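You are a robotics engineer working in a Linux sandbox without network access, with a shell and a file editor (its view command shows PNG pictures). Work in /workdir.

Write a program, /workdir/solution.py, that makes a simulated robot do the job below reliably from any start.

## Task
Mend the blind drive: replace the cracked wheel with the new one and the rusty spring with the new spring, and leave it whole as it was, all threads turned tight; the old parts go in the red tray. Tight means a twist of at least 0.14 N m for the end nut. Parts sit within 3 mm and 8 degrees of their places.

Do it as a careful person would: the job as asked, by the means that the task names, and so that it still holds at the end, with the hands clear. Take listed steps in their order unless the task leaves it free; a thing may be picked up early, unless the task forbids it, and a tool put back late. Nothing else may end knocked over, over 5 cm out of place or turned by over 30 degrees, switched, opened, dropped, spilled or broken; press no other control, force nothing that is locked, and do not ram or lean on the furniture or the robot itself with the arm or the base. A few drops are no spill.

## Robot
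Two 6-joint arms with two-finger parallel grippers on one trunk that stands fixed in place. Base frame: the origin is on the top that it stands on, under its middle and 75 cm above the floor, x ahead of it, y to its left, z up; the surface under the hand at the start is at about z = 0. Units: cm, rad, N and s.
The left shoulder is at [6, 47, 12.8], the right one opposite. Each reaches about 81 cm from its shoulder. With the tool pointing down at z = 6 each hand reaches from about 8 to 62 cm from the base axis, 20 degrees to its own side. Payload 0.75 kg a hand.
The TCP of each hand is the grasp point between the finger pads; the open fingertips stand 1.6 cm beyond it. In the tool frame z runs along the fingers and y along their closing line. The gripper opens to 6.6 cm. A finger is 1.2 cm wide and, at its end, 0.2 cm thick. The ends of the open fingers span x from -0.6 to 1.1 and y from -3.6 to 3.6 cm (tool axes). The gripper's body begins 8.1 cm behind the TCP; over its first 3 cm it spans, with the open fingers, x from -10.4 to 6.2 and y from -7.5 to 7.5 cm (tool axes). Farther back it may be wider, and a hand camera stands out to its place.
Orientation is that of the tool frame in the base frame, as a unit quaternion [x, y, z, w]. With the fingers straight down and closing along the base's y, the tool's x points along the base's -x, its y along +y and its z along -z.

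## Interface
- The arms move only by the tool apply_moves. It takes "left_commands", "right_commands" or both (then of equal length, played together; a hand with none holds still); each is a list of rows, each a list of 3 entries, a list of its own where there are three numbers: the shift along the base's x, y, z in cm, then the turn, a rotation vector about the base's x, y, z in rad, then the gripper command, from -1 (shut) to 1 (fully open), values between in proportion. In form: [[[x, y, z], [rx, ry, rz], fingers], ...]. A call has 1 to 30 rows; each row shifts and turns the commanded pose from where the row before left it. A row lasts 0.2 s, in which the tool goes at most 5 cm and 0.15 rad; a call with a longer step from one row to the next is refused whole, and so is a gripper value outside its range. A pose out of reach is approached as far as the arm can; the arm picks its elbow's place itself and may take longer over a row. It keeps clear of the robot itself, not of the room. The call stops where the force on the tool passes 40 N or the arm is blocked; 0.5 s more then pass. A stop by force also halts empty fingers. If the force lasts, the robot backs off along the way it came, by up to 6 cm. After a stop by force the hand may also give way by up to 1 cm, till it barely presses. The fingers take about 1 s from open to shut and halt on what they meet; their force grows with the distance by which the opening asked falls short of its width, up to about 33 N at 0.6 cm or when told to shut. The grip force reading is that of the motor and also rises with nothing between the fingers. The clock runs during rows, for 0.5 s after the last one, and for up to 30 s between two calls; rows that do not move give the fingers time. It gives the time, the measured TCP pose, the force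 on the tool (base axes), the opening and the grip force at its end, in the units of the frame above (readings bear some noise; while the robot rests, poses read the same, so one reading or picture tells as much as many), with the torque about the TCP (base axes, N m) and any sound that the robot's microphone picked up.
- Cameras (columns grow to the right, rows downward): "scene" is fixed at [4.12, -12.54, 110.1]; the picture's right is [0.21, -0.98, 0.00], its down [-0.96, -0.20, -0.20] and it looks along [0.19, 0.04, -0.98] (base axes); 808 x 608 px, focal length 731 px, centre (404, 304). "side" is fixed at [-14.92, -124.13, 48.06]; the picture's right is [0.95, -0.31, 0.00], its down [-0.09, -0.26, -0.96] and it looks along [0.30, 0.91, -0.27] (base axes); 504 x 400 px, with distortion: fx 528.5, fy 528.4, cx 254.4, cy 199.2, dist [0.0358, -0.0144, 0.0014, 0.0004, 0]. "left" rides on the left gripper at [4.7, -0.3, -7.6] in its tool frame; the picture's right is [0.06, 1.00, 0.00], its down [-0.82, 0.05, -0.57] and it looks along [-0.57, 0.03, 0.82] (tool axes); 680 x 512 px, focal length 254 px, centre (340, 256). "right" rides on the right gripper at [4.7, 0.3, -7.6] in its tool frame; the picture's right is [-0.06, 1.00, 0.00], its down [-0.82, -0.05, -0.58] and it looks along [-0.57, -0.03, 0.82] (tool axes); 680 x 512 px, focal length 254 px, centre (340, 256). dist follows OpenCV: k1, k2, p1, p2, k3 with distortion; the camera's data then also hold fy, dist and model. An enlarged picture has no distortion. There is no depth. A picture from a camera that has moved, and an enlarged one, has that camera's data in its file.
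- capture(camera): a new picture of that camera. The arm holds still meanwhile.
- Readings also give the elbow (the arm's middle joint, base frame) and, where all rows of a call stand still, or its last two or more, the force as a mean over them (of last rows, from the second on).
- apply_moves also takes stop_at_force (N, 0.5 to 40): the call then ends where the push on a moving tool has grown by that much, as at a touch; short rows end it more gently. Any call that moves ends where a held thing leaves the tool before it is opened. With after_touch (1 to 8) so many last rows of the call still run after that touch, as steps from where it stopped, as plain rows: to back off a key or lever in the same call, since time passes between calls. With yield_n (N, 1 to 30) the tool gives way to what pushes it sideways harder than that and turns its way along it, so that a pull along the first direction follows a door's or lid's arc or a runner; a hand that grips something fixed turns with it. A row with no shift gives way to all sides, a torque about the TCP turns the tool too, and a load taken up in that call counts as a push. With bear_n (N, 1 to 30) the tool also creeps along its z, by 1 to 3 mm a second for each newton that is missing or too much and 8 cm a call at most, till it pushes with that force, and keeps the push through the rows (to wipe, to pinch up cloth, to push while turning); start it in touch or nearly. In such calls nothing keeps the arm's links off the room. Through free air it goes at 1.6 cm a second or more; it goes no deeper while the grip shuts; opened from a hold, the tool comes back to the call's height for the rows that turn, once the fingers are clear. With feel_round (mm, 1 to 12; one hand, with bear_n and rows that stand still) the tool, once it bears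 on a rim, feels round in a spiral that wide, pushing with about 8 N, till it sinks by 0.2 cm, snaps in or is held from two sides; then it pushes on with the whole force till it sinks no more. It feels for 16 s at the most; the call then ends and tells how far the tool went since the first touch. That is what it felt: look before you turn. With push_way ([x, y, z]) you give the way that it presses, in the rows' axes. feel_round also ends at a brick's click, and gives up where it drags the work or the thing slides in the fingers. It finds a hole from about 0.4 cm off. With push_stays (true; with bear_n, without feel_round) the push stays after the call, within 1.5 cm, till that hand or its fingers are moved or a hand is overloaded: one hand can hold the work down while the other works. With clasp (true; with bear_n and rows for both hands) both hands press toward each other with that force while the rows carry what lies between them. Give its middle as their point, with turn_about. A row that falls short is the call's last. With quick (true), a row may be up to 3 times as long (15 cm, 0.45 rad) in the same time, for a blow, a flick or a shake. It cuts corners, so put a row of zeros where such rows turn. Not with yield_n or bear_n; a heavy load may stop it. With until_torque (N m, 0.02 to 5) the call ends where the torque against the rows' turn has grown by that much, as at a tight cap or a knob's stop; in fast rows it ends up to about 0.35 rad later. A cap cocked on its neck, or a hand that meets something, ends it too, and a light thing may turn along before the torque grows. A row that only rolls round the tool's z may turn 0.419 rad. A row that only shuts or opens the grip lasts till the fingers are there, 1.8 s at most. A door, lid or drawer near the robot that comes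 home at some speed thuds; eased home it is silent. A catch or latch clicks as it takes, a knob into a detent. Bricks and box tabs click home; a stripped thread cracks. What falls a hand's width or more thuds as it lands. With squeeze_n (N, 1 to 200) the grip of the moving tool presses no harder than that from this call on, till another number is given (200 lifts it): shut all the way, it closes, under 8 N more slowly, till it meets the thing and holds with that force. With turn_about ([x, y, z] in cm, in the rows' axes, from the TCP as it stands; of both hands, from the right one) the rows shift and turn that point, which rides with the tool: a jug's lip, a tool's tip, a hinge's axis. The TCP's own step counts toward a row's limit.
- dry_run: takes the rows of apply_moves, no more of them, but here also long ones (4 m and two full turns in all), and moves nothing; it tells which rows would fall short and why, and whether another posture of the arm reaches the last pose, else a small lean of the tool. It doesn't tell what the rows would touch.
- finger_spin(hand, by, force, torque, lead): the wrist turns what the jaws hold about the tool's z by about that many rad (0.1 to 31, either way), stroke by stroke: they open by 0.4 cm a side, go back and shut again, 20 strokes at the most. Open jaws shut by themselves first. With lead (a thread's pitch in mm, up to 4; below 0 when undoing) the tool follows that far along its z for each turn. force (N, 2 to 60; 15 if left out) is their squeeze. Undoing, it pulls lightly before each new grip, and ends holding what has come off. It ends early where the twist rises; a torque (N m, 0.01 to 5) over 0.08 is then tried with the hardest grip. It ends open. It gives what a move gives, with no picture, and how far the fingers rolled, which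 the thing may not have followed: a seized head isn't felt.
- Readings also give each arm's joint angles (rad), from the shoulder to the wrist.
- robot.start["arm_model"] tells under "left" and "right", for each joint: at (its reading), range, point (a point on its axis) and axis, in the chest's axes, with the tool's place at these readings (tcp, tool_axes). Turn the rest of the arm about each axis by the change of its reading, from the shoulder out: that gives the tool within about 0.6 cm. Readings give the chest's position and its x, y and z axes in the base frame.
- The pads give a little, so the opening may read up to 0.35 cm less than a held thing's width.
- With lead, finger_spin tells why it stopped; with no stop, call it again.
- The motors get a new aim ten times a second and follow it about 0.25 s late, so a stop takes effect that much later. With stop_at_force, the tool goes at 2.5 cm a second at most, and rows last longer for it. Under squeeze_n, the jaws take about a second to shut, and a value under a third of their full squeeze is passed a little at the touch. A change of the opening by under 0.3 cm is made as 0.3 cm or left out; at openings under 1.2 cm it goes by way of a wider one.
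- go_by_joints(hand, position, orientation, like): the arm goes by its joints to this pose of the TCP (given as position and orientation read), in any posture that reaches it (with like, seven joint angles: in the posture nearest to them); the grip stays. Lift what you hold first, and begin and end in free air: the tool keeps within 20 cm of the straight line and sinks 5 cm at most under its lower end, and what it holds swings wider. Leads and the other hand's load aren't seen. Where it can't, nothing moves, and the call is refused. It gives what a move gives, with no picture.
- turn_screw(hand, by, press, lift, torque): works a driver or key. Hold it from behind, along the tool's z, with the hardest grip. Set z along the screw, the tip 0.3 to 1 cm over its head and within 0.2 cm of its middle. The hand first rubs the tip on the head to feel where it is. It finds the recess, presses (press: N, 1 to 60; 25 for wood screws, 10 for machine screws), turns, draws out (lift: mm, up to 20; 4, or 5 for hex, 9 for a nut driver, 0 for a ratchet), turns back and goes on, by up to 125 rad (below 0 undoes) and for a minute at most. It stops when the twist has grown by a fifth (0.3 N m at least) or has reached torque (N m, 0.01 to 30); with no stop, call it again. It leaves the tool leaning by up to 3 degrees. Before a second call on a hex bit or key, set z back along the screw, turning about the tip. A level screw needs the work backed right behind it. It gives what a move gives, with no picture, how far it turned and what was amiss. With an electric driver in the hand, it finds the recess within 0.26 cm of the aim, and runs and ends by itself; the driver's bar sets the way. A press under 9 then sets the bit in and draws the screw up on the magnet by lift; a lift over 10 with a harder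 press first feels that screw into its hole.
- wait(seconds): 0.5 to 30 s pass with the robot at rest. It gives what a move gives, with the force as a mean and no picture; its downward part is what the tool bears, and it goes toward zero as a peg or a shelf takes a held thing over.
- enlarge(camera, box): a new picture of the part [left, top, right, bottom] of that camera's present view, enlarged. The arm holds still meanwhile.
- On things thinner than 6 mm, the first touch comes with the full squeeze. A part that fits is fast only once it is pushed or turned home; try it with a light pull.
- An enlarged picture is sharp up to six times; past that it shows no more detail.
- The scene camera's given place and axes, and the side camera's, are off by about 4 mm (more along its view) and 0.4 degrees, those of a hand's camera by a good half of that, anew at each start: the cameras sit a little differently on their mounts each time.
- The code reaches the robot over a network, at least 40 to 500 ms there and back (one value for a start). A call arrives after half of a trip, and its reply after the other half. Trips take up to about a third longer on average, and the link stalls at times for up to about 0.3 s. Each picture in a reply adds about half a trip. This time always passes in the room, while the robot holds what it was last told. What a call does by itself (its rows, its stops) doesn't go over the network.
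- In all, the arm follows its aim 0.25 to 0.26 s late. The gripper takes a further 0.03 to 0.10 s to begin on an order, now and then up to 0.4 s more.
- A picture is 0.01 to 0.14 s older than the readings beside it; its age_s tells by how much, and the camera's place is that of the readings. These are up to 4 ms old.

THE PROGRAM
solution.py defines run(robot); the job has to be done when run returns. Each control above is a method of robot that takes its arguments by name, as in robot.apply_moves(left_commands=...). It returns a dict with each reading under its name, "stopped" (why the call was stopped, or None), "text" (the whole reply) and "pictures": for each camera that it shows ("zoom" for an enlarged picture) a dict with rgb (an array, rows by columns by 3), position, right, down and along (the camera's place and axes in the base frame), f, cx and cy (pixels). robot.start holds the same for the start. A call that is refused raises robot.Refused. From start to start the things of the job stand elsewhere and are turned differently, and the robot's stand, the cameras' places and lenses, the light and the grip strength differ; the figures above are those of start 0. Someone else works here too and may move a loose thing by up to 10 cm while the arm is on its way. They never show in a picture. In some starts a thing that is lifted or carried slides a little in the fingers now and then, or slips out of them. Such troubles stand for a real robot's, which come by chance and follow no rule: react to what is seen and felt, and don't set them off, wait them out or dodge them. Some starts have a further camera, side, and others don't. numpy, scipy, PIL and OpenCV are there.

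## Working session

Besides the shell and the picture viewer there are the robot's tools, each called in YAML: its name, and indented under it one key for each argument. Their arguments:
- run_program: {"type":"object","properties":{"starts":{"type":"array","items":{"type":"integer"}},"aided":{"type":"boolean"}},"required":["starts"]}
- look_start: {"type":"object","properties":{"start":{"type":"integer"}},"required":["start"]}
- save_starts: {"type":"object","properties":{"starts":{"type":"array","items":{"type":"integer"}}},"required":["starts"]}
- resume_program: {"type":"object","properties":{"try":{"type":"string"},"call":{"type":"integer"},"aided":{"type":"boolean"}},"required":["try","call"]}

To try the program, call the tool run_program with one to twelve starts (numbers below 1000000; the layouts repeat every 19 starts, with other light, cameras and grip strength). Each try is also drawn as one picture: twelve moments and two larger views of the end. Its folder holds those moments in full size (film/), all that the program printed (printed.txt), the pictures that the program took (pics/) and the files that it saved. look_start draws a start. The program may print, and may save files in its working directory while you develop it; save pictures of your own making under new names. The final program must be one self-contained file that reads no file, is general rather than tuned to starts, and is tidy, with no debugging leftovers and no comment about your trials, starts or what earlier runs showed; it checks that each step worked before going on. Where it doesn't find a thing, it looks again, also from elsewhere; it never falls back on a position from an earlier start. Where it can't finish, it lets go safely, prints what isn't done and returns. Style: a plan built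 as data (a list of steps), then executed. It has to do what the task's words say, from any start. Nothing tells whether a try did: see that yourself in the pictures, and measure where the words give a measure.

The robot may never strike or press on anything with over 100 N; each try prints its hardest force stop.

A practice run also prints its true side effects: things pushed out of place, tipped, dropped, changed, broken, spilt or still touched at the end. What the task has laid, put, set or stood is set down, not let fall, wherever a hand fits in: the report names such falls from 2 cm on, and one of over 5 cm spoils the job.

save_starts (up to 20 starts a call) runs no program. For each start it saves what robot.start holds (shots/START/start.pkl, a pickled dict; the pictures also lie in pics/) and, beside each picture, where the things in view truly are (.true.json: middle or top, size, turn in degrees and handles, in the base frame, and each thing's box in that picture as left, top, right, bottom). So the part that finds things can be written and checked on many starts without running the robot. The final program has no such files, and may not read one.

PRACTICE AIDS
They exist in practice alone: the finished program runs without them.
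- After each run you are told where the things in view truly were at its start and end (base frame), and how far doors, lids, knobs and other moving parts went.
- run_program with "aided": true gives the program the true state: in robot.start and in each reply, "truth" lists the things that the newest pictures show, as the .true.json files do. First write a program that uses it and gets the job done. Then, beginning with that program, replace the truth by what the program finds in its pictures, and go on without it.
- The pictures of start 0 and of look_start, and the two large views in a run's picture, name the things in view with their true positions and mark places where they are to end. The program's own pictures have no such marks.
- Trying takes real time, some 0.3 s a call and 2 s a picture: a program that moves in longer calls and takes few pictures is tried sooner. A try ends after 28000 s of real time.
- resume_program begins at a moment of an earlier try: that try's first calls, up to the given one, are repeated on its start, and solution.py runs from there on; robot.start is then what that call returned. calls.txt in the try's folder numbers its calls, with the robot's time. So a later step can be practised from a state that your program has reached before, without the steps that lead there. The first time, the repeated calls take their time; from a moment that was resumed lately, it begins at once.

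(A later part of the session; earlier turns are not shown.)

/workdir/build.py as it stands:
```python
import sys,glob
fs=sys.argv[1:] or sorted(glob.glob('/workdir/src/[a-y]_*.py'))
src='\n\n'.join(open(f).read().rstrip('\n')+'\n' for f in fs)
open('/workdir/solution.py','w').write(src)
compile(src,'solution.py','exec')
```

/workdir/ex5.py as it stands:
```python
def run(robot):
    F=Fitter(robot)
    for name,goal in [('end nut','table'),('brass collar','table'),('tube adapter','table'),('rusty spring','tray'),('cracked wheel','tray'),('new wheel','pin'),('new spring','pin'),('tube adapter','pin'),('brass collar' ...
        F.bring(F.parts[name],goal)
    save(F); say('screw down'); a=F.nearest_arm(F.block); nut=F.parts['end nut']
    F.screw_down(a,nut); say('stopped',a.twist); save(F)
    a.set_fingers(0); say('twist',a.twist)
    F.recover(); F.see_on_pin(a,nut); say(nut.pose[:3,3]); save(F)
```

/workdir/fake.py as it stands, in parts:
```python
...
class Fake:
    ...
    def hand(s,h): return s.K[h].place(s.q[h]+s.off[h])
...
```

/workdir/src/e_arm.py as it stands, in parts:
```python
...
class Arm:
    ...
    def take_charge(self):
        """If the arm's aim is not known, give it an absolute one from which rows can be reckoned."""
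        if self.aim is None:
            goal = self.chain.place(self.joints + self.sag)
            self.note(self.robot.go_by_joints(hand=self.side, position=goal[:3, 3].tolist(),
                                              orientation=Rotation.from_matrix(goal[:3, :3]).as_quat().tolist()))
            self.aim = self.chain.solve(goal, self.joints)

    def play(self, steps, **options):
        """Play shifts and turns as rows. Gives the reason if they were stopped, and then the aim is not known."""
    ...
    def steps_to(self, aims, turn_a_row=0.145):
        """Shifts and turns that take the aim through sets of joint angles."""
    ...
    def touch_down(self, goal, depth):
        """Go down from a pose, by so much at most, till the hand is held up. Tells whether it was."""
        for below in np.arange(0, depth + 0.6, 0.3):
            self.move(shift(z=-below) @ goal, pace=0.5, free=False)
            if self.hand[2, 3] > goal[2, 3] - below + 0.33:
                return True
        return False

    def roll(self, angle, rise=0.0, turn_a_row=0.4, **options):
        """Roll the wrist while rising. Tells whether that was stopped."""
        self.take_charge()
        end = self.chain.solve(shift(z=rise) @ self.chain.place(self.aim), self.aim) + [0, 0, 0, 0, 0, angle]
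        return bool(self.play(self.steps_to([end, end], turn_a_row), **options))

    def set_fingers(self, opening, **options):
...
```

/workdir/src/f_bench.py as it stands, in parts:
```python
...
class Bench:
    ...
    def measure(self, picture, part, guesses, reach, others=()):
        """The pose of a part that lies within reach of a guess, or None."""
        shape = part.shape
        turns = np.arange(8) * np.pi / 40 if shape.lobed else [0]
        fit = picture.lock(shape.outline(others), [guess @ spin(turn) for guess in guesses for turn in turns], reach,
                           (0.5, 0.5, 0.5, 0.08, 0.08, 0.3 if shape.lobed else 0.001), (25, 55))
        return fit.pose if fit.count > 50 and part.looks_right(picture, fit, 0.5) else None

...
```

```bash
cd /workdir && cat fake.py; nproc; free -g
```

```text
# offline stand-in: fake.py start [event ...]; events: move:NAME:call:dx:dy  slip:NAME:z  slide:NAME
import sys,os,shutil,types,time; sys.path.insert(0,'/workdir')
from lib import *
rng=np.random.default_rng(int(os.environ.get('SEED',0)))
def ring(r,z,d=0,n=40):
    t=np.arange(n)*2*np.pi/n; R=r+d*np.cos(10*t); return np.c_[R*np.cos(t),R*np.sin(t),z+0*t]
def rect(x0,x1,y0,y1,z): return np.array([(x0,y0,z),(x1,y0,z),(x1,y1,z),(x0,y1,z)],float)
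def loft(lo,hi,ilo=None,ihi=None):
    F=[[hi]+([ihi] if ihi is not None else []),[lo]+([ilo] if ilo is not None else [])]
    for a,b in((lo,hi),(ilo,ihi)):
        if a is not None: F+=[[np.array([a[k-1],a[k],b[k],b[k-1]])] for k in range(len(a))]
    return F
def tube(r,l,h,b=0): return loft(ring(r,l),ring(r,h),*((ring(b,l),ring(b,h)) if b else ()))
def box(x0,x1,y0,y1,l,h): return loft(rect(x0,x1,y0,y1,l),rect(x0,x1,y0,y1,h))
MESH={WHEEL:tube(2.397,.05,1,.633)+tube(1.347,1,2.6,.633),SPRING:tube(.88,.26,1.6,.68),ADAPTER:loft(ring(1.809,0),ring(1.768,3.5),ring(1.45,0),ring(.647,3.5)),
 COLLAR:tube(1.298,.03,.85,.626),NUT:loft(ring(1.408,.085,.08,80),ring(1.313,1.415,.075,80),ring(.429,.085),ring(.429,1.4))}
COL={'cracked wheel':(150,145,105),'new wheel':(170,185,200),'rusty spring':(80,50,40),'new spring':(130,150,160),'tube adapter':(105,120,128),'brass collar':(130,120,55),'end nut':(50,58,62)}
BLOCK=[(box(-6.94,6.94,-4.94,4.94,0.06,2.13),(40,52,72)),(box(-3.587,3.587,-3.594,4.125,2.45,2.46)+box(-3.587,3.587,4.125,4.389,2.2,4.458)+box(-5.776,5.776,-.795,.795,2.42,2.428),(110,125,140)),
 (tube(2.844,2.5,3.914,2.5),(170,185,195)),(tube(.6,2.5,8.4)+tube(.42,8.4,10.17)+tube(.304,10.17,10.28),(140,155,170))]
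TRAY=loft(rect(-6.5,6.5,-5,5,0),rect(-6.5,6.5,-5,5,2.2),rect(-6.1,6.1,-4.6,4.6,0),rect(-6.1,6.1,-4.6,4.6,2.2))+box(-6.1,6.1,-4.6,4.6,0,.4)
def render(cam,f,c,size,things):
    W,H=size; im=np.full((H,W,3),(130,148,166),np.float32); Z=np.full((H,W),1e9,np.float32); V=inv(cam); L=V[:3,:3]@unit(np.array([.3,.2,1.]))
    for T,faces,col in things:
        M=V@T
        for face in faces:
            P=[apply(M,p) for p in face]
            if P[0][:,2].min()<1:
                if len(P)>1 or P[0][:,2].max()<1: continue
                Q=[]
                for a,b in zip(np.roll(P[0],1,0),P[0]):
                    if (a[2]<1)!=(b[2]<1): Q.append(a+(b-a)*(1-a[2])/(b[2]-a[2]))
                    if b[2]>=1: Q.append(b)
                P=[np.array(Q)]
            px=[c+f*p[:,:2]/p[:,2:] for p in P]; lo=np.maximum(np.floor(px[0].min(0)),0).astype(int); hi=np.minimum(np.ceil(px[0].max(0))+1,size).astype(int)
            if (hi<=lo).any(): continue
            k=len(P[0]); n=unit(np.cross(P[0][k//3]-P[0][0],P[0][2*k//3]-P[0][0])); m=np.zeros((hi[1]-lo[1],hi[0]-lo[0]),np.uint8)
            cv2.fillPoly(m,[np.round((p-lo)*16).astype(np.int32) for p in px],1,8,4)
            d=(n@P[0][0])/(n[0]*(np.arange(lo[0],hi[0])-c[0])[None]/f+n[1]*(np.arange(lo[1],hi[1])-c[1])[:,None]/f+n[2]+1e-9)
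            z=Z[lo[1]:hi[1],lo[0]:hi[0]]; ok=(m>0)&(d<z)&(d>0); z[ok]=d[ok]; im[lo[1]:hi[1],lo[0]:hi[0]][ok]=np.array(col)*(.5+.5*abs(n@L))
    return im
class Fake:
    class Refused(Exception): pass
    def __init__(s,i,events):
        s.start=start(i); s.n=0; s.t=0; s.pics=0; s.events=[e.split(':') for e in events]; s.A={h:Arm(s,h) for h in('left','right')}
        s.K={h:a.chain for h,a in s.A.items()}; s.q={h:a.joints for h,a in s.A.items()}; s.cmd={h:s.K[h].tool for h in s.K}; s.g={h:6.6 for h in s.K}; s.held={h:None for h in s.K}
        s.off={h:rng.normal(size=6)*np.radians([.6,.6,.6,2.5,2.5,2]) for h in s.K}; s.twist=0
        s.T={'block':trT(i,'blind bracket block'),'tray':trT(i,'red tray')}; s.shape={n:sh for n,sh,_,_ in PARTS}
        try: s.mat=trT(i,'green work board')
        except IndexError: s.mat=shift(28.2,-.7)@spin(np.radians(-93))
        for n,sh,_,on in PARTS:
            if on: s.T[n]=s.T['block']@shift(z=sh.seat)
            else: s.T[n]=shift(*tr(i,n)['centre'][:2],0); s.T[n][2,3]=s.support(n,s.T[n])
        if tr(i,'new wheel')['tilt']>5: s.T['new wheel']=s.T['new wheel']@pose(rot([0,-.24,0]))
        s.turned=0.
    def hand(s,h): return s.K[h].place(s.q[h]+s.off[h])
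    def support(s,n,T):
        b=(inv(s.T['block'])@T)[:3,3]; r=norm(b[:2])
        if r<.3: return MAT+s.shape[n].seat+(NUT_RUN if n=='end nut' else 0)
        if r<1.5 and b[2]>9: return MAT+PIN_TOP
        if (abs((inv(s.T['tray'])@T)[:2,3])<(6,4.5)).all(): return 1.
        return MAT*(abs((inv(s.mat)@T)[:2,3])<(35,15)).all()
    def engaged(s): return s.turned<NUT_RUN/PITCH*2*np.pi
    def step(s,h):
        K=s.K[h]; a=K.solve(s.cmd[h],s.q[h]); assert abs(a[5])<3.054 and a[2]>.1,(a,s.cmd[h]); old=s.q[h]
        a=K.solve(s.cmd[h]@pose(rot(rng.normal(size=3)*.002)),a)-np.array([0,-18,-8,0,-2,0])*1e-3; b=np.array([6.5,11,8,2,2,6])*1e-3
        s.q[h]=np.clip(old,a-b,a+b); s.twist=0
        if s.held[h]:
            n,G=s.held[h]; T=s.hand(h)@G; want=max(s.support(n,T),T[2,3]); d=(s.q[h]-old)[5]
            on=norm((T-s.T['block'])[:2,3])<.5
            if n=='end nut' and on and (s.engaged() or d<-.02 and T[2,3]<MAT+NUT.seat+NUT_RUN+.1):
                if s.turned+d<-.5: d=-.5-s.turned; s.q[h][5]=old[5]+d; s.twist=.4+min((old[5]+d-a[5])*15,.3)
                s.turned=min(s.turned+d,NUT_RUN/PITCH*2*np.pi+.01); s.twist=s.twist or -np.sign(d)*(.07+max(-s.turned,0)*.66); want=MAT+NUT.seat+s.turned*PITCH/2/np.pi
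            if abs(want-T[2,3])>1e-6: s.q[h]=K.solve(shift(z=want-T[2,3])@K.place(s.q[h]),s.q[h])
            s.T[n]=s.hand(h)@G
            if n=='end nut' and s.engaged(): s.T[n]=shift(*s.T['block'][:2,3],want)@upright(pose(s.T[n][:3,:3]))
            for e in s.events:
                if e[0]=='slip' and e[1]==n and s.T[n][2,3]>float(e[2]) and (len(e)<4 or not on):
                    s.events.remove(e); s.drop(h,1.5*(not on)); s.g[h]=0; print('** slip',n,s.T[n][:3,3]); return 'a held thing left the tool'
                if e[0]=='slide' and e[1]==n and s.T[n][2,3]>12: s.events.remove(e); s.held[h]=(n,shift(.1,0,.3)@pose(rot([0,.15,0]))@G); print('** slide',n)
        H=s.hand(h); assert H[2,3]>1.3,H
        P=np.vstack([apply(s.T['block'],BLOCK_POINTS),apply(s.T['tray'],TRAY_POINTS),TRUNK_POINTS]); p=apply(inv(H),P)
        if norm((H-s.T['block'])[:2,3])>1 and min(norm(p-np.clip(p,*bx),axis=1).min() for bx in gripper_boxes(s.g[h]))<1e-6: print('!! touch',h,s.n,H[:3,3])
        if norm(s.hand('left')[:3,3]-s.hand('right')[:3,3])<20: print('!! hands close',s.n)
    def drop(s,h,scatter=0):
        n,G=s.held[h]; s.held[h]=None; T=upright(s.T[n]); T[:2,3]+=rng.normal(size=2)*scatter
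        if not(n=='end nut' and s.engaged()):
            z=s.support(n,T)
            if T[2,3]-z>.5: print('!! fall',n,round(T[2,3]-z,1))
            T[2,3]=z
        if norm((T-s.T['block'])[:2,3])<.3: T[:2,3]=s.T['block'][:2,3]
        s.T[n]=T
    def fingers(s,h,o):
        if s.held[h]:
            if o>s.g[h]: s.drop(h); s.g[h]=o
            return
        s.g[h]=o
        for n,sh in s.shape.items():
            G=inv(s.hand(h))@s.T[n]
            if o<sh.width and abs(G[0,3])<.6 and abs(G[1,3])<.8 and abs(G[2,3]-sh.hold)<.4:
                if abs(G[:2,3]).max()>.25: print('!! off-centre grip',n,G[:3,3])
                G[1,3]=0; s.held[h]=(n,G); s.g[h]=sh.width
    def reply(s,stopped=None):
        s.n+=1; r=dict(stopped=stopped,text='',time_s=s.t)
        for e in list(s.events):
            if e[0]=='move' and s.n>=int(e[2]):
                s.events.remove(e); M=shift(float(e[3]),float(e[4])); print('** moved',e)
                for n in s.shape:
                    if n!=e[1] and e[1] in('block','tray') and norm((s.T[n]-s.T[e[1]])[:2,3])<5 and s.T[n][2,3]<11 and not any(x and x[0]==n for x in s.held.values()): s.T[n]=M@s.T[n]
                s.T[e[1]]=M@s.T[e[1]]
        for h in s.K:
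            T=s.K[h].place(s.q[h]); q=s.q[h]
            r.update({h+'_position':T[:3,3],h+'_orientation':Rotation.from_matrix(T[:3,:3]).as_quat(),h+'_joint angles':np.insert(q*s.K[h].signs,2,0),h+'_opening':s.g[h],h+'_wrist_torque':(-T[:3,2]*s.twist).tolist(),h+'_wrist_force':[0,0,0],h+'_gripper_force':0,h+'_elbow':s.elbow(h)})
        return r
    def elbow(s,h):
        K=s.K[h]; F=np.eye(4)
        for k in(0,1): R=rot(K.axes[k]*(s.q[h]-K.rest)[k]); F=F@pose(R,K.points[k]-R@K.points[k])
        return apply(F,K.points[2])
    def apply_moves(s,left_commands=None,right_commands=None,**k):
        assert set(k)<={'squeeze_n','until_torque'}
        for h,rows in(('left',left_commands),('right',right_commands)):
            if rows is None: continue
            assert 1<=len(rows)<=30; json.dumps(rows); s.t+=.8
            for d,w,g in rows:
                assert norm(d)<=5 and (norm(w)<=.15 or norm(w)<=.419 and norm(np.cross(w,s.cmd[h][:3,2]))<.002) and -1<=g<=1,(d,w,g)
                s.cmd[h]=pose(rot(w)@s.cmd[h][:3,:3],s.cmd[h][:3,3]+d); s.fingers(h,3.3*(g+1)); stop=s.step(h); s.t+=.2
                if s.twist>k.get('until_torque',9)+.07: stop='torque'
                if stop: s.cmd[h]=s.K[h].place(s.q[h]); return s.reply(stop)
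        return s.reply()
    def go_by_joints(s,hand,position,orientation): s.cmd[hand]=pose(Rotation.from_quat(orientation).as_matrix(),position); s.step(hand); return s.reply()
    def wait(s,**k): return s.reply()
    def capture(s,camera,box=None):
        d=dict(s.start['pictures'][camera]); size=np.array(d['rgb'].shape[1::-1]); s.n+=1; s.pics+=1
        if camera in s.K:
            T=s.K[camera].place(s.q[camera])@inv(s.A[camera].told_mount); d.update(position=T[:3,3],right=T[:3,0],down=T[:3,1],along=T[:3,2]); cam=s.hand(camera)@inv(s.A[camera].mount)
        else: cam=shift(.6,-.6)@Picture.of(d).camera
        if box:
            b=np.array(box,float); assert (b[:2]>=0).all() and (b[2:]<=size).all(); k=(size/(b[2:]-b[:2])).min(); size=np.round((b[2:]-b[:2])*k).astype(int)
            d.update(f=d['f']*k,cx=(d['cx']-b[0])*k,cy=(d['cy']-b[1])*k)
        things=[(s.mat,globals()['box'](-35,35,-15,15,0,.6),(57,83,77)),(s.T['tray'],TRAY,(115,42,40)),(np.eye(4),tube(5.5,0,5),(70,75,85))]+[(s.T['block'],m,c) for m,c in BLOCK]+[(s.T[n],MESH[sh],COL[n]) for n,sh in s.shape.items()]
        from scipy.spatial import ConvexHull
        for h,a in s.A.items():
            for B in [apply(s.hand(h),(b-b.mean(0))*.93+b.mean(0)) for b in finger_bodies(s.g[h])]+([] if h==camera else [np.vstack([p+corners((-3,)*3,(3,)*3) for p in pq]) for W in [[a.shoulder,s.elbow(h),apply(s.hand(h),(0,0,-20)),apply(s.hand(h),(0,0,-10))]] for pq in zip(W,W[1:])]):
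                things.append((np.eye(4),[[B[t]] for t in ConvexHull(B).simplices],(35,38,42)))
        im=render(cam,2*d['f'],np.array([d['cx'],d['cy']])*2-.5,size*2,things); im=cv2.resize(im,None,fx=.5,fy=.5,interpolation=cv2.INTER_AREA)
        d['rgb']=np.clip(im+rng.normal(size=im.shape),0,255).astype(np.uint8)
        return dict(pictures={camera:d,'zoom':d})
    enlarge=capture
if __name__=='__main__':
    out='/tmp/fk'+sys.argv[1]; shutil.rmtree(out,ignore_errors=True); os.makedirs(out); os.chdir(out)
    m=types.ModuleType('sol'); sys.modules['sol']=m; exec(compile(open('/workdir/solution.py').read(),'/workdir/solution.py','exec'),m.__dict__)
    f=Fake(int(sys.argv[1]),sys.argv[2:]); t0=time.time(); m.run(f)
    print('calls',f.n,'pictures',f.pics,'sim %.0f s'%f.t,'real %.0f s'%(time.time()-t0),'nut turned %.2f'%f.turned)
    print('; '.join('%s %s'%(n,(inv(f.T['tray' if n[0] in'cr' else 'block'])@f.T[n])[:3,3].round(2)) for n in f.shape))
2
               total        used        free      shared  buff/cache   available
Mem:               3           0           3           0           0           3
Swap:              0           0           0
```

```bash
cd /workdir && sed -i 's/fit.pose if fit.count > 50 and part.looks_right/fit.pose if fit.count > 30 and part.looks_right/' src/f_bench.py && python3 build.py src/[a-y]_*.py devkit.py ex5.py && (python3 fake.py 1 > tmp/f1.txt 2>&1 & python3 fake.py 4 > tmp/f4.txt 2>&1; wait); tail -40 tmp/f1.txt; tail -40 tmp/f4.txt
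```

```text
    ~~~~~~~~~~~~^^^^^^^^^^^^
  File "/workdir/solution.py", line 1279, in <lambda>
    old=getattr(cls,name); setattr(cls,name,lambda s,*a,**k:f(old,s,*a,**k)); return f
                                                            ~^^^^^^^^^^^^^^
  File "/workdir/solution.py", line 1302, in _
    save(F); trace('=====',part.name,part.place,'->',goal); say(part.name,part.place,'->',goal); old(F,part,goal)
                                                                                                 ~~~^^^^^^^^^^^^^
  File "/workdir/solution.py", line 1064, in advance
    return self.set_down(holder, shift(*self.free_spot(part, {holder, giver})))
           ~~~~~~~~~~~~~^^^^^^^^^^^^^^^^^^^^^^^^^^^^^^^^^^^^^^^^^^^^^^^^^^^^^^^
  File "/workdir/solution.py", line 1127, in set_down
    self.let_go(arm, 'table')
    ~~~~~~~~~~~^^^^^^^^^^^^^^
  File "/workdir/solution.py", line 1106, in let_go
    arm.set_fingers(part.shape.width + 1.3)
    ~~~~~~~~~~~~~~~^^^^^^^^^^^^^^^^^^^^^^^^
  File "/workdir/solution.py", line 1279, in <lambda>
    old=getattr(cls,name); setattr(cls,name,lambda s,*a,**k:f(old,s,*a,**k)); return f
                                                            ~^^^^^^^^^^^^^^
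  File "/workdir/solution.py", line 1290, in _
    old(a,*g,**k); trace(a.side[0],'fingers',g,a.opening)
    ~~~^^^^^^^^^^
  File "/workdir/solution.py", line 688, in set_fingers
    self.play(np.zeros((2, 6)), **options)
    ~~~~~~~~~^^^^^^^^^^^^^^^^^^^^^^^^^^^^^
  File "/workdir/solution.py", line 601, in play
    reply = self.note(self.robot.apply_moves(**{self.side + '_commands': rows[first:first + 30]}, **options))
                      ~~~~~~~~~~~~~~~~~~~~~~^^^^^^^^^^^^^^^^^^^^^^^^^^^^^^^^^^^^^^^^^^^^^^^^^^^^^^^^^^^^^^^^
  File "/workdir/solution.py", line 1248, in call
    r=getattr(s.robot,name)(**k); s.n+=1; s.t=r.get('time_s',s.t); s.last=r if 'stopped' in r and 'left_opening' in r else getattr(s,'last',None)
  File "/workdir/fake.py", line 125, in apply_moves
    s.cmd[h]=pose(rot(w)@s.cmd[h][:3,:3],s.cmd[h][:3,3]+d); s.fingers(h,3.3*(g+1)); stop=s.step(h); s.t+=.2
                                                                                         ~~~~~~^^^
  File "/workdir/fake.py", line 80, in step
    H=s.hand(h); assert H[2,3]>1.3,H
                        ^^^^^^^^^^
AssertionError: [[-0.1   0.99 -0.   12.47]
 [ 0.99  0.1  -0.04 17.65]
 [-0.04 -0.   -1.    1.2 ]
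 [ 0.    0.    0.    1.  ]]
    ~~~~~~~~~~~~^^^^^^^^^^^^
  File "/workdir/solution.py", line 1279, in <lambda>
    old=getattr(cls,name); setattr(cls,name,lambda s,*a,**k:f(old,s,*a,**k)); return f
                                                            ~^^^^^^^^^^^^^^
  File "/workdir/solution.py", line 1302, in _
    save(F); trace('=====',part.name,part.place,'->',goal); say(part.name,part.place,'->',goal); old(F,part,goal)
                                                                                                 ~~~^^^^^^^^^^^^^
  File "/workdir/solution.py", line 1064, in advance
    return self.set_down(holder, shift(*self.free_spot(part, {holder, giver})))
           ~~~~~~~~~~~~~^^^^^^^^^^^^^^^^^^^^^^^^^^^^^^^^^^^^^^^^^^^^^^^^^^^^^^^
  File "/workdir/solution.py", line 1127, in set_down
    self.let_go(arm, 'table')
    ~~~~~~~~~~~^^^^^^^^^^^^^^
  File "/workdir/solution.py", line 1106, in let_go
    arm.set_fingers(part.shape.width + 1.3)
    ~~~~~~~~~~~~~~~^^^^^^^^^^^^^^^^^^^^^^^^
  File "/workdir/solution.py", line 1279, in <lambda>
    old=getattr(cls,name); setattr(cls,name,lambda s,*a,**k:f(old,s,*a,**k)); return f
                                                            ~^^^^^^^^^^^^^^
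  File "/workdir/solution.py", line 1290, in _
    old(a,*g,**k); trace(a.side[0],'fingers',g,a.opening)
    ~~~^^^^^^^^^^
  File "/workdir/solution.py", line 688, in set_fingers
    self.play(np.zeros((2, 6)), **options)
    ~~~~~~~~~^^^^^^^^^^^^^^^^^^^^^^^^^^^^^
  File "/workdir/solution.py", line 601, in play
    reply = self.note(self.robot.apply_moves(**{self.side + '_commands': rows[first:first + 30]}, **options))
                      ~~~~~~~~~~~~~~~~~~~~~~^^^^^^^^^^^^^^^^^^^^^^^^^^^^^^^^^^^^^^^^^^^^^^^^^^^^^^^^^^^^^^^^
  File "/workdir/solution.py", line 1248, in call
    r=getattr(s.robot,name)(**k); s.n+=1; s.t=r.get('time_s',s.t); s.last=r if 'stopped' in r and 'left_opening' in r else getattr(s,'last',None)
  File "/workdir/fake.py", line 125, in apply_moves
    s.cmd[h]=pose(rot(w)@s.cmd[h][:3,:3],s.cmd[h][:3,3]+d); s.fingers(h,3.3*(g+1)); stop=s.step(h); s.t+=.2
                                                                                         ~~~~~~^^^
  File "/workdir/fake.py", line 80, in step
    H=s.hand(h); assert H[2,3]>1.3,H
                        ^^^^^^^^^^
AssertionError: [[ -0.92  -0.38   0.04  34.61]
 [ -0.38   0.92   0.01 -36.95]
 [ -0.05  -0.    -1.     1.24]
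 [  0.     0.     0.     1.  ]]
```

```bash
cd /workdir && python3 - <<'E'
import re
p='src/e_arm.py'; s=open(p).read()
s=s.replace("""            if self.hand[2, 3] > goal[2, 3] - below + 0.33:
                return True
        return False
""","""            if self.hand[2, 3] > goal[2, 3] - below + 0.33:
                self.ease()
                return True
        return False

    def ease(self):
        \"\"\"Stop pushing: aim at where the arm is.\"\"\"
        self.take_charge()
        self.play(self.steps_to([self.joints + self.sag]))
""")
open(p,'w').write(s)
E
python3 build.py src/[a-y]_*.py devkit.py ex5.py && (python3 fake.py 1 > tmp/f1.txt 2>&1 & python3 fake.py 4 > tmp/f4.txt 2>&1; wait); tail -40 tmp/f1.txt; tail -40 tmp/f4.txt
```

```text
[0 0s] end nut pin -> table
[5 7s] end nut pin -> table
[6 7s] end nut pin -> table
[76 128s] end nut hand -> table
[88 149s] brass collar pin -> table
[99 166s] brass collar hand -> table
[112 184s] tube adapter pin -> table
[124 203s] tube adapter hand -> table
[137 222s] rusty spring pin -> tray
[149 241s] rusty spring hand -> tray
[162 260s] rusty spring table -> tray
[174 285s] rusty spring hand -> tray
[186 304s] cracked wheel pin -> tray
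[200 331s] cracked wheel hand -> tray
[213 350s] cracked wheel table -> tray
[222 371s] cracked wheel hand -> tray
[234 388s] new wheel unknown -> pin
[238 396s] new wheel table -> pin
[246 407s] new wheel hand -> pin
[270 441s] new spring unknown -> pin
[275 454s] new spring table -> pin
[283 464s] new spring hand -> pin
[305 497s] tube adapter table -> pin
[313 509s] tube adapter hand -> pin
[335 539s] brass collar table -> pin
[343 552s] brass collar hand -> pin
[361 575s] end nut table -> pin
[369 588s] end nut hand -> pin
[385 608s] screw down
   STOP 449 torque
[449 749s] stopped -0.20650217221591508
[450 750s] twist 0.0
[455 755s] [0.01 0.   8.68]
calls 455 pictures 70 sim 755 s real 28 s nut turned -0.21
cracked wheel [ 2.29 -0.05  0.4 ]; new wheel [0.  0.  2.8]; rusty spring [-3.31  0.07  0.4 ]; new spring [0.   0.   5.35]; tube adapter [0.   0.   4.12]; brass collar [0.   0.   7.64]; end nut [0.   0.   8.62]
[0 0s] end nut pin -> table
[5 7s] end nut pin -> table
[6 7s] end nut pin -> table
[75 126s] end nut hand -> table
[87 148s] brass collar pin -> table
[98 165s] brass collar hand -> table
[111 184s] tube adapter pin -> table
[123 204s] tube adapter hand -> table
[136 224s] rusty spring pin -> tray
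[148 245s] rusty spring hand -> tray
[160 261s] cracked wheel pin -> tray
[173 282s] cracked wheel hand -> tray
[185 299s] new wheel unknown -> pin
[192 312s] new wheel table -> pin
[200 321s] new wheel hand -> pin
[215 351s] new wheel table -> pin
[224 373s] new wheel hand -> pin
[248 406s] new spring unknown -> pin
[252 415s] new spring table -> pin
[260 425s] new spring hand -> pin
[274 447s] new spring table -> pin
[283 470s] new spring hand -> pin
[304 498s] tube adapter table -> pin
[312 513s] tube adapter hand -> pin
[334 544s] brass collar table -> pin
[342 558s] brass collar hand -> pin
[360 582s] end nut table -> pin
[368 595s] end nut hand -> pin
[384 616s] screw down
   STOP 448 torque
[448 758s] stopped -0.19575139243966333
[449 759s] twist 0.0
[454 764s] [-0.01 -0.    8.67]
calls 454 pictures 70 sim 764 s real 27 s nut turned -0.19
cracked wheel [2.1  0.08 0.4 ]; new wheel [ 0.  -0.   2.8]; rusty spring [-3.4   0.18  0.4 ]; new spring [ 0.   -0.    5.35]; tube adapter [ 0.   -0.    4.12]; brass collar [ 0.   -0.    7.64]; end nut [ 0.   -0.    8.62]
```

run_program:
  starts: [1,4]

```text
start 1: the program crashed; ended at 258 s after 174 calls; force stops 0; side effects: bd spring old is still touched; picture: runs/011_start1/film.png
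truly, at the start (base frame, cm): blind bracket block middle [33.2, 9.1, 5.8], turned -89.0 degrees; chain guard middle [33.2, 9.1, 3.9], turned -89.0 degrees; new wheel middle [26.6, 41.0, 1.9], turned 154.0 degrees; new spring middle [30.2, 19.5, 1.5], turned 58.0 degrees; tube adapter middle [33.2, 9.1, 6.5], turned -89.0 degrees; brass collar middle [33.2, 9.1, 8.7], turned -89.0 degrees; end nut middle [33.2, 9.1, 10.0], turned -89.0 degrees; cracked wheel middle [33.2, 9.1, 4.7], turned -89.0 degrees; red tray top [26.6, -11.5, 1.0], turned -89.0 degrees; red tray middle [26.6, -11.5, 1.7], turned -89.0 degrees; blind drive leaflet middle [61.2, 5.3, 13.3], turned -90.0 degrees; green work board middle [33.1, 16.6, 0.3], turned -89.0 degrees; square bowl middle [51.1, 66.3, 17.1], turned -76.0 degrees; square bowl middle [59.7, -26.7, 2.2], turned -77.0 degrees
truly, at the end (base frame, cm): blind bracket block middle [33.1, 9.3, 5.8], turned -89.0 degrees; chain guard middle [33.0, 9.3, 3.9], turned -89.0 degrees; new wheel middle [26.6, 41.0, 1.9], turned 154.0 degrees; new spring middle [30.2, 19.5, 1.5], turned 58.0 degrees; tube adapter middle [41.7, 33.2, 2.4], turned -67.0 degrees; brass collar middle [36.0, 24.8, 1.1], turned -69.0 degrees; end nut middle [24.1, 23.7, 1.3], turned -143.0 degrees; cracked wheel middle [33.0, 9.3, 4.7], turned -89.0 degrees; rusty spring middle [15.8, 4.8, 16.1], turned -41.0 degrees; red tray top [26.6, -11.5, 1.0], turned -89.0 degrees; red tray middle [26.6, -11.5, 1.7], turned -89.0 degrees; green work board middle [33.2, 16.6, 0.3], turned -89.0 degrees; square bowl middle [59.7, -26.7, 2.2], turned -77.0 degrees
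[0 0s] end nut pin -> table
[5 9s] end nut pin -> table
[6 9s] end nut pin -> table
[75 127s] end nut hand -> table
[87 148s] brass collar pin -> table
[98 163s] brass collar hand -> table
brass collar: the left arm was stopped: it fell short
[101 168s] brass collar hand -> table
[112 182s] tube adapter pin -> table
[124 200s] tube adapter hand -> table
tube adapter: the left arm was stopped: it fell short
[127 204s] tube adapter hand -> table
[139 220s] rusty spring pin -> tray
[151 239s] rusty spring hand -> tray
rusty spring: the left arm was stopped: it fell short
[154 244s] rusty spring hand -> tray
rusty spring: the left arm was stopped: it fell short
[158 247s] rusty spring hand -> tray
rusty spring: the left arm was stopped: it fell short
[162 250s] rusty spring hand -> tray
rusty spring: the left arm was stopped: it fell short
[166 252s] rusty spring hand -> tray
rusty spring: the left arm was stopped: it fell short
[170 255s] rusty spring hand -> tray
rusty spring: the left arm was stopped: it fell short
Traceback (most recent call last):
  File "solution.py", line 1323, in run
    F.bring(F.parts[name],goal)
    ~~~~~~~^^^^^^^^^^^^^^^^^^^^
  File "solution.py", line 1051, in bring
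    raise Trouble(f'the {part.name} did not get to the {goal}')
<run_path>.Trouble: the rusty spring did not get to the tray

start 4: the program crashed; ended at 403 s after 227 calls; force stops 0; side effects: bd wheel is still touched; picture: runs/011_start4/film.png
truly, at the start (base frame, cm): blind bracket block middle [25.7, -6.5, 5.8], turned -108.0 degrees; chain guard middle [25.7, -6.5, 3.9], turned -108.0 degrees; new wheel middle [24.4, 24.1, 1.9], turned -180.0 degrees; new spring middle [31.4, 22.8, 1.5], turned -137.0 degrees; tube adapter middle [25.7, -6.5, 6.5], turned -108.0 degrees; brass collar middle [25.7, -6.5, 8.7], turned -108.0 degrees; end nut middle [25.7, -6.5, 10.0], turned -108.0 degrees; cracked wheel middle [25.7, -6.5, 4.7], turned -108.0 degrees; red tray top [24.1, -24.5, 1.0], turned -93.0 degrees; green work board middle [32.6, 3.1, 0.3], turned -93.0 degrees; red tray middle [24.1, -24.5, 1.7], turned -93.0 degrees; blind drive leaflet middle [61.4, 9.5, 13.3], turned -91.0 degrees; square bowl middle [55.6, -43.4, 2.2], turned -99.0 degrees
truly, at the end (base frame, cm): blind bracket block middle [25.5, -7.0, 5.8], turned -108.0 degrees; chain guard middle [24.2, -26.9, 1.8], turned -119.0 degrees; new wheel middle [14.4, 10.4, 14.0], turned -139.0 degrees; new spring middle [31.4, 22.8, 1.5], turned -137.0 degrees; tube adapter middle [42.6, -43.6, 1.8], turned -176.0 degrees; brass collar middle [33.4, -39.0, 0.5], turned -147.0 degrees; end nut middle [39.5, -25.1, 1.3], turned 144.0 degrees; cracked wheel middle [24.2, -26.9, 2.6], turned -119.0 degrees; rusty spring middle [24.8, -20.9, 1.9], turned -87.0 degrees; red tray top [24.2, -24.4, 1.0], turned -93.0 degrees; green work board middle [32.6, 3.1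, 0.3], turned -93.0 degrees; red tray middle [24.2, -24.4, 1.7], turned -93.0 degrees; square bowl middle [55.6, -43.4, 2.2], turned -99.0 degrees
[0 0s] end nut pin -> table
[5 10s] end nut pin -> table
[6 10s] end nut pin -> table
[75 149s] end nut hand -> table
[88 173s] brass collar pin -> table
[99 193s] brass collar hand -> table
[113 215s] tube adapter pin -> table
[125 238s] tube adapter hand -> table
[139 261s] rusty spring pin -> tray
[151 285s] rusty spring hand -> tray
[164 306s] cracked wheel pin -> tray
[177 329s] cracked wheel hand -> tray
[189 348s] new wheel unknown -> pin
[196 364s] new wheel table -> pin
[204 377s] new wheel hand -> pin
new wheel: the left arm was stopped: it fell short
[207 383s] new wheel hand -> pin
new wheel: the left arm was stopped: it fell short
[211 387s] new wheel hand -> pin
new wheel: the left arm was stopped: it fell short
[215 391s] new wheel hand -> pin
new wheel: the left arm was stopped: it fell short
[219 395s] new wheel hand -> pin
new wheel: the left arm was stopped: it fell short
[223 399s] new wheel hand -> pin
new wheel: the left arm was stopped: it fell short
Traceback (most recent call last):
  File "solution.py", line 1323, in run
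    F.bring(F.parts[name],goal)
    ~~~~~~~^^^^^^^^^^^^^^^^^^^^
  File "solution.py", line 1051, in bring
    raise Trouble(f'the {part.name} did not get to the {goal}')
<run_path>.Trouble: the new wheel did not get to the pin
```

```bash
cd /workdir && sed -n '/brass collar pin/,$p' runs/011_start1/trace.txt | cut -c1-190 | head -150
```

```text
[87] ===== brass collar pin -> table
[88] l move [32.6   9.17 14.11]  miss [-1.7 -1.  -6.5  0.8  0.4  0.1] F [ 2. -0.  1.] open 6.58
[89]    see block 0.98 393 at [32.58  9.25  0.61] tilt [0.1 0.1] off [-0.1  1.   0.1 -0.1  0.1 -0.1]
[89]    see brass collar see_on_pin 0.84 216 at [32.62  9.25  8.28] tilt [-0.5  0.1] off [ 0.1  0.   0.4 -0.1 -0.5  0. ]
[90] l move [32.61  9.25 12.27]  miss [-1.6 -1.5 -0.2  0.   0.1 -0.3] F [ 3. -6.  0.] open 3.88
[91] l move [32.61  9.25 11.07]  miss [ 0.1  0.2  0.6 -0.2 -0.3 -0. ] F [-0. -0.  2.] open 3.88
[92] l move [32.61  9.25 10.37]  miss [ 0.4 -0.3  1.1 -0.4 -0.1 -0.2] F [-1. -1.  2.] open 3.88
[93] l move [32.61  9.25 10.07]  miss [-0.1  0.2 -0.8  0.2  0.3 -0.2] F [-0.  2.  1.] open 3.88
[94] l fingers (0,) 2.5
[95] l move [32.61  9.25 10.85] touch miss [ 0.1 -0.5 -1.9  0.3 -0.   0. ] F [-0. -1. -2.] open 2.5
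[96] l move [32.61  9.25 12.85] touch miss [-0.2  0.4 -1.3 -0.   0.2 -0.1] F [-2. -1. -4.] open 2.5
[97] l move [32.61  9.25 16.5 ] touch miss [ 0.7 -0.4 -1.7  0.1 -0.1  0.4] F [ 1. -0. -4.] open 2.5
[98]    see block 0.97 297 at [32.6   9.25  0.61] tilt [0.1 0.1] off [ 0.1  0.2  0.1 -0.1  0.1 -0.1]
[98]    see brass collar see_in_hand 0.91 232 at [32.73  9.22 14.72] tilt [-0.2 -0.2] off [ 0.   0.2  0.   0.1  0.3 -0.1]
[98] ===== brass collar hand -> table
[99]    spot [12.  17.6  0.6]
[100] l move [11.99 17.63  6.71]  miss [  9.5  -4.4 101.8  -0.7  -0.1   1.9] F [ 2. -4.  1.] open 2.5
[101] l fingers (0,) 2.5
[101] ===== brass collar hand -> table
[102]    spot [35.6 24.8  0.6]
[104] l move [35.57 24.81  6.71]  miss [ 2.3 -0.2 -0.6 -0.1 -0.3  0. ] F [ 0. -1.  2.] open 2.44
[105] l move [35.57 24.81  3.21]  miss [ 0.3  0.4  0.  -0.1 -0.3 -0.2] F [ 1. -0.  1.] open 2.44
[106] l move [35.57 24.81  2.31] touch miss [-1.4  0.1  0.8 -0.1 -0.2 -0.1] F [-1.  2.  5.] open 2.44
[107] l move [35.57 24.81  2.01] touch miss [-0.1 -0.6  3.8 -0.2 -0.1 -0.1] F [-5.  3.  9.] open 2.44
[109] l fingers (3.8,) 3.84
[110] l move [35.6  24.71  4.02]  miss [-1.3  0.2 -0.4 -0.1 -0.1  0. ] F [-1.  0. -2.] open 3.84
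[111] l move [35.62 24.72  7.  ]  miss [-0.4  0.1  0.9 -0.2 -0.  -0.3] F [ 1. -0. -2.] open 6.6
[112]    see brass collar inspect 0.91 281 at [35.62 24.74  0.55] tilt [0.1 0. ] off [-0.   0.2 -2.4 -0.   0.1  0.1]
[112] ===== tube adapter pin -> table
[113] l move [32.62  9.27 14.11]  miss [-1.1 -0.2 -2.1  0.5  0.3 -0.3] F [ 0. -0.  1.] open 6.6
[114]    see block 0.98 395 at [32.62  9.27  0.6 ] tilt [0.  0.1] off [ 0.   0.1 -0.  -0.1  0.   0. ]
[114]    see tube adapter see_on_pin 0.78 97 at [32.63  9.28  4.89] tilt [-0.5  0.7] off [ 0.1 -0.1  1.7 -0.7 -0.5  0. ]
[115] l move [32.62  9.29 10.57]  miss [-0.6 -1.   0.7  0.1  0.1 -0.1] F [ 0. -1.  2.] open 4.96
[116] l move [32.62  9.29  9.37]  miss [-0.7 -0.7 -1.8  0.1 -0.1 -0.1] F [-0. -1.  2.] open 4.96
[117] l move [32.62  9.29  8.67]  miss [ 0.1 -0.1 -0.3 -0.4 -0.1 -0.2] F [ 1. -1.  2.] open 4.96
[118] l move [32.62  9.29  8.37]  miss [ 0.4  0.3 -0.4  0.1  0.   0.3] F [-1.  3.  0.] open 4.96
[119] l fingers (0,) 3.48
[120] l move [32.62  9.29  9.34] touch miss [ 0.4 -1.2 -0.5 -0.3 -0.4  0. ] F [ 2. -2. -4.] open 3.48
[121] l move [32.62  9.29 11.34] touch miss [-0.   0.6 -0.8 -0.5  0.1 -0.1] F [-1. -1. -2.] open 3.48
[122] l move [32.62  9.29 13.34] touch miss [-0.7  1.1 -1.6 -0.1  0.2 -0.1] F [-0.  0. -2.] open 3.48
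[123] l move [32.62  9.29 16.5 ] touch miss [-0.3  0.4 -1.3 -0.1  0.2 -0.1] F [ 1.  0. -3.] open 3.48
[124]    see block 0.98 268 at [32.64  9.29  0.61] tilt [-0.  0.] off [ 0.2  0.1  0.1 -0.  -0.  -0. ]
[124]    see tube adapter see_in_hand 0.78 100 at [32.58  9.45 12.77] tilt [-0.2 -0.3] off [ 0.4  0.  -0.1  1.1 -0.  -0.1]
[124] ===== tube adapter hand -> table
[125]    spot [11.2 17.6  0.6]
[126] l move [11.21 17.48  8.71]  miss [15.4 -4.5 80.9 -0.8  0.2  2.8] F [ 0. -3.  0.] open 3.48
[127] l fingers (0,) 3.48
[127] ===== tube adapter hand -> table
[128]    spot [41.2 33.2  0.6]
[130] l move [41.31 33.15  8.71]  miss [-1.4  1.8  0.4 -0.   0.   0.1] F [0. 0. 1.] open 3.42
[131] l move [41.31 33.15  5.21]  miss [ 0.7 -0.5  0.7 -0.1  0.   0.1] F [1. 1. 2.] open 3.42
[132] l move [41.31 33.15  4.31] touch miss [ 0.4  0.5 -0.1  0.2 -0.3 -0.2] F [ 1. -0.  1.] open 3.42
[133] l move [41.31 33.15  4.01] touch miss [ 0.7  0.2  1.5  0.1 -0.1 -0.1] F [-0.  0.  5.] open 3.42
[134] l move [41.31 33.15  3.71] touch miss [ 1.2 -0.   4.4  0.  -0.2 -0.1] F [-1.  0. 10.] open 3.42
[136] l fingers (4.8,) 4.82
[137] l move [41.45 33.14  6.67]  miss [ 1.4 -0.3  0.5  0.  -0.4 -0.1] F [ 1. -0. -4.] open 4.82
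[138] l move [41.36 33.18  7.  ]  miss [ 0.2  1.   0.7 -0.2 -0.1  0. ] F [ 0.  0. -3.] open 6.6
[139]    see tube adapter inspect 0.80 119 at [41.39 33.14  0.55] tilt [ 0.1 -0.2] off [ 0.3 -0.4  0.1  0.2  0.1  0. ]
[139] ===== rusty spring pin -> tray
[140] l move [32.63  9.29 14.11]  miss [-0.5 -0.4 -1.4  0.2 -0.  -0. ] F [ 1. -1.  2.] open 6.6
[141]    see block 0.97 424 at [32.63  9.28  0.6 ] tilt [-0. -0.] off [ 0.  -0.2 -0.   0.  -0.   0. ]
[141]    see rusty spring see_on_pin 0.85 113 at [32.61  9.29  6.02] tilt [-0.8  1.4] off [-0.2  0.2  0.7 -1.4 -0.8  0. ]
[142] l move [32.63  9.28 10.28]  miss [ 0.1 -0.4  1.3 -0.1 -0.2 -0. ] F [ 1. -0.  2.] open 3.12
[143] l move [32.63  9.28  9.08]  miss [ 0.1  0.1 -0.4 -0.1 -0.1 -0.2] F [ 0. -0.  1.] open 3.12
[144] l move [32.63  9.28  8.38]  miss [-0.1  0.3 -0.4 -0.1  0.  -0.2] F [ 1. -0.  2.] open 3.12
[145] l move [32.63  9.28  8.08]  miss [ 0.5 -0.2 -0.9  0.1  0.1  0.2] F [1. 0. 2.] open 3.12
[146] l fingers (0,) 1.7
[147] l move [32.63  9.28  8.89] touch miss [-0.3  0.  -1.3  0.1  0.1  0. ] F [-0. -1. -2.] open 1.7
[148] l move [32.63  9.28 10.89] touch miss [ 0.2 -0.2 -1.3  0.3  0.2  0. ] F [ 0. -1. -3.] open 1.7
[149] l move [32.63  9.28 12.89] touch miss [ 0.5 -0.3 -2.   0.2  0.1  0. ] F [ 1. -0. -2.] open 1.7
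[150] l move [32.63  9.28 16.5 ] touch miss [ 0.1 -0.7 -0.7  0.1  0.1 -0. ] F [ 1. -2. -1.] open 1.7
[151]    see block 0.98 337 at [32.61  9.28  0.61] tilt [ 0. -0.] off [-0.2 -0.   0.1  0.   0.  -0. ]
[151]    see rusty spring see_in_hand 0.70 83 at [32.65  9.26 14.39] tilt [-0.  -0.1] off [ 0.3 -0.1 -1.   1.4  0.5 -0. ]
[151] ===== rusty spring hand -> tray
[152]    spot [12.8  4.8  0.6]
[153] l move [12.81  4.78  7.14]  miss [28.   5.8 94.4  0.   0.  -8.3] F [ 3. -5.  0.] open 1.7
[154] l fingers (0,) 1.7
[154] ===== rusty spring hand -> tray
[155]    spot [12.8 -4.   0.6]
[157] l move [12.8  -4.02  7.14]  miss [27.6 93.5 95.2 -0.2  0.1 21.3] F [-1.  4. -2.] open 1.7
[158] l fingers (0,) 1.7
[158] ===== rusty spring hand -> tray
[159]    spot [12.8 -4.   0.6]
[161] l move [12.8  -4.02  7.14]  miss [27.1 92.  97.  -0.4  0.3 20.8] F [-1.  6. -1.] open 1.7
[162] l fingers (0,) 1.7
[162] ===== rusty spring hand -> tray
[163]    spot [12.8 -4.4  0.6]
[165] l move [12.8  -4.42  7.14]  miss [26.4 94.6 97.9 -0.3  0.7 20.1] F [-2.  5. -2.] open 1.7
[166] l fingers (0,) 1.7
[166] ===== rusty spring hand -> tray
[167]    spot [12.8 -4.4  0.6]
[169] l move [12.8  -4.42  7.14]  miss [26.1 93.2 97.9 -0.5  0.7 20. ] F [-0.  1. -1.] open 1.7
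[170] l fingers (0,) 1.7
[170] ===== rusty spring hand -> tray
[171]    spot [12.8 -4.4  0.6]
[173] l move [12.8  -4.42  7.14]  miss [25.1 92.  99.8 -0.7  1.1 19.4] F [-1.  5. -2.] open 1.7
[174] l fingers (0,) 1.7
```

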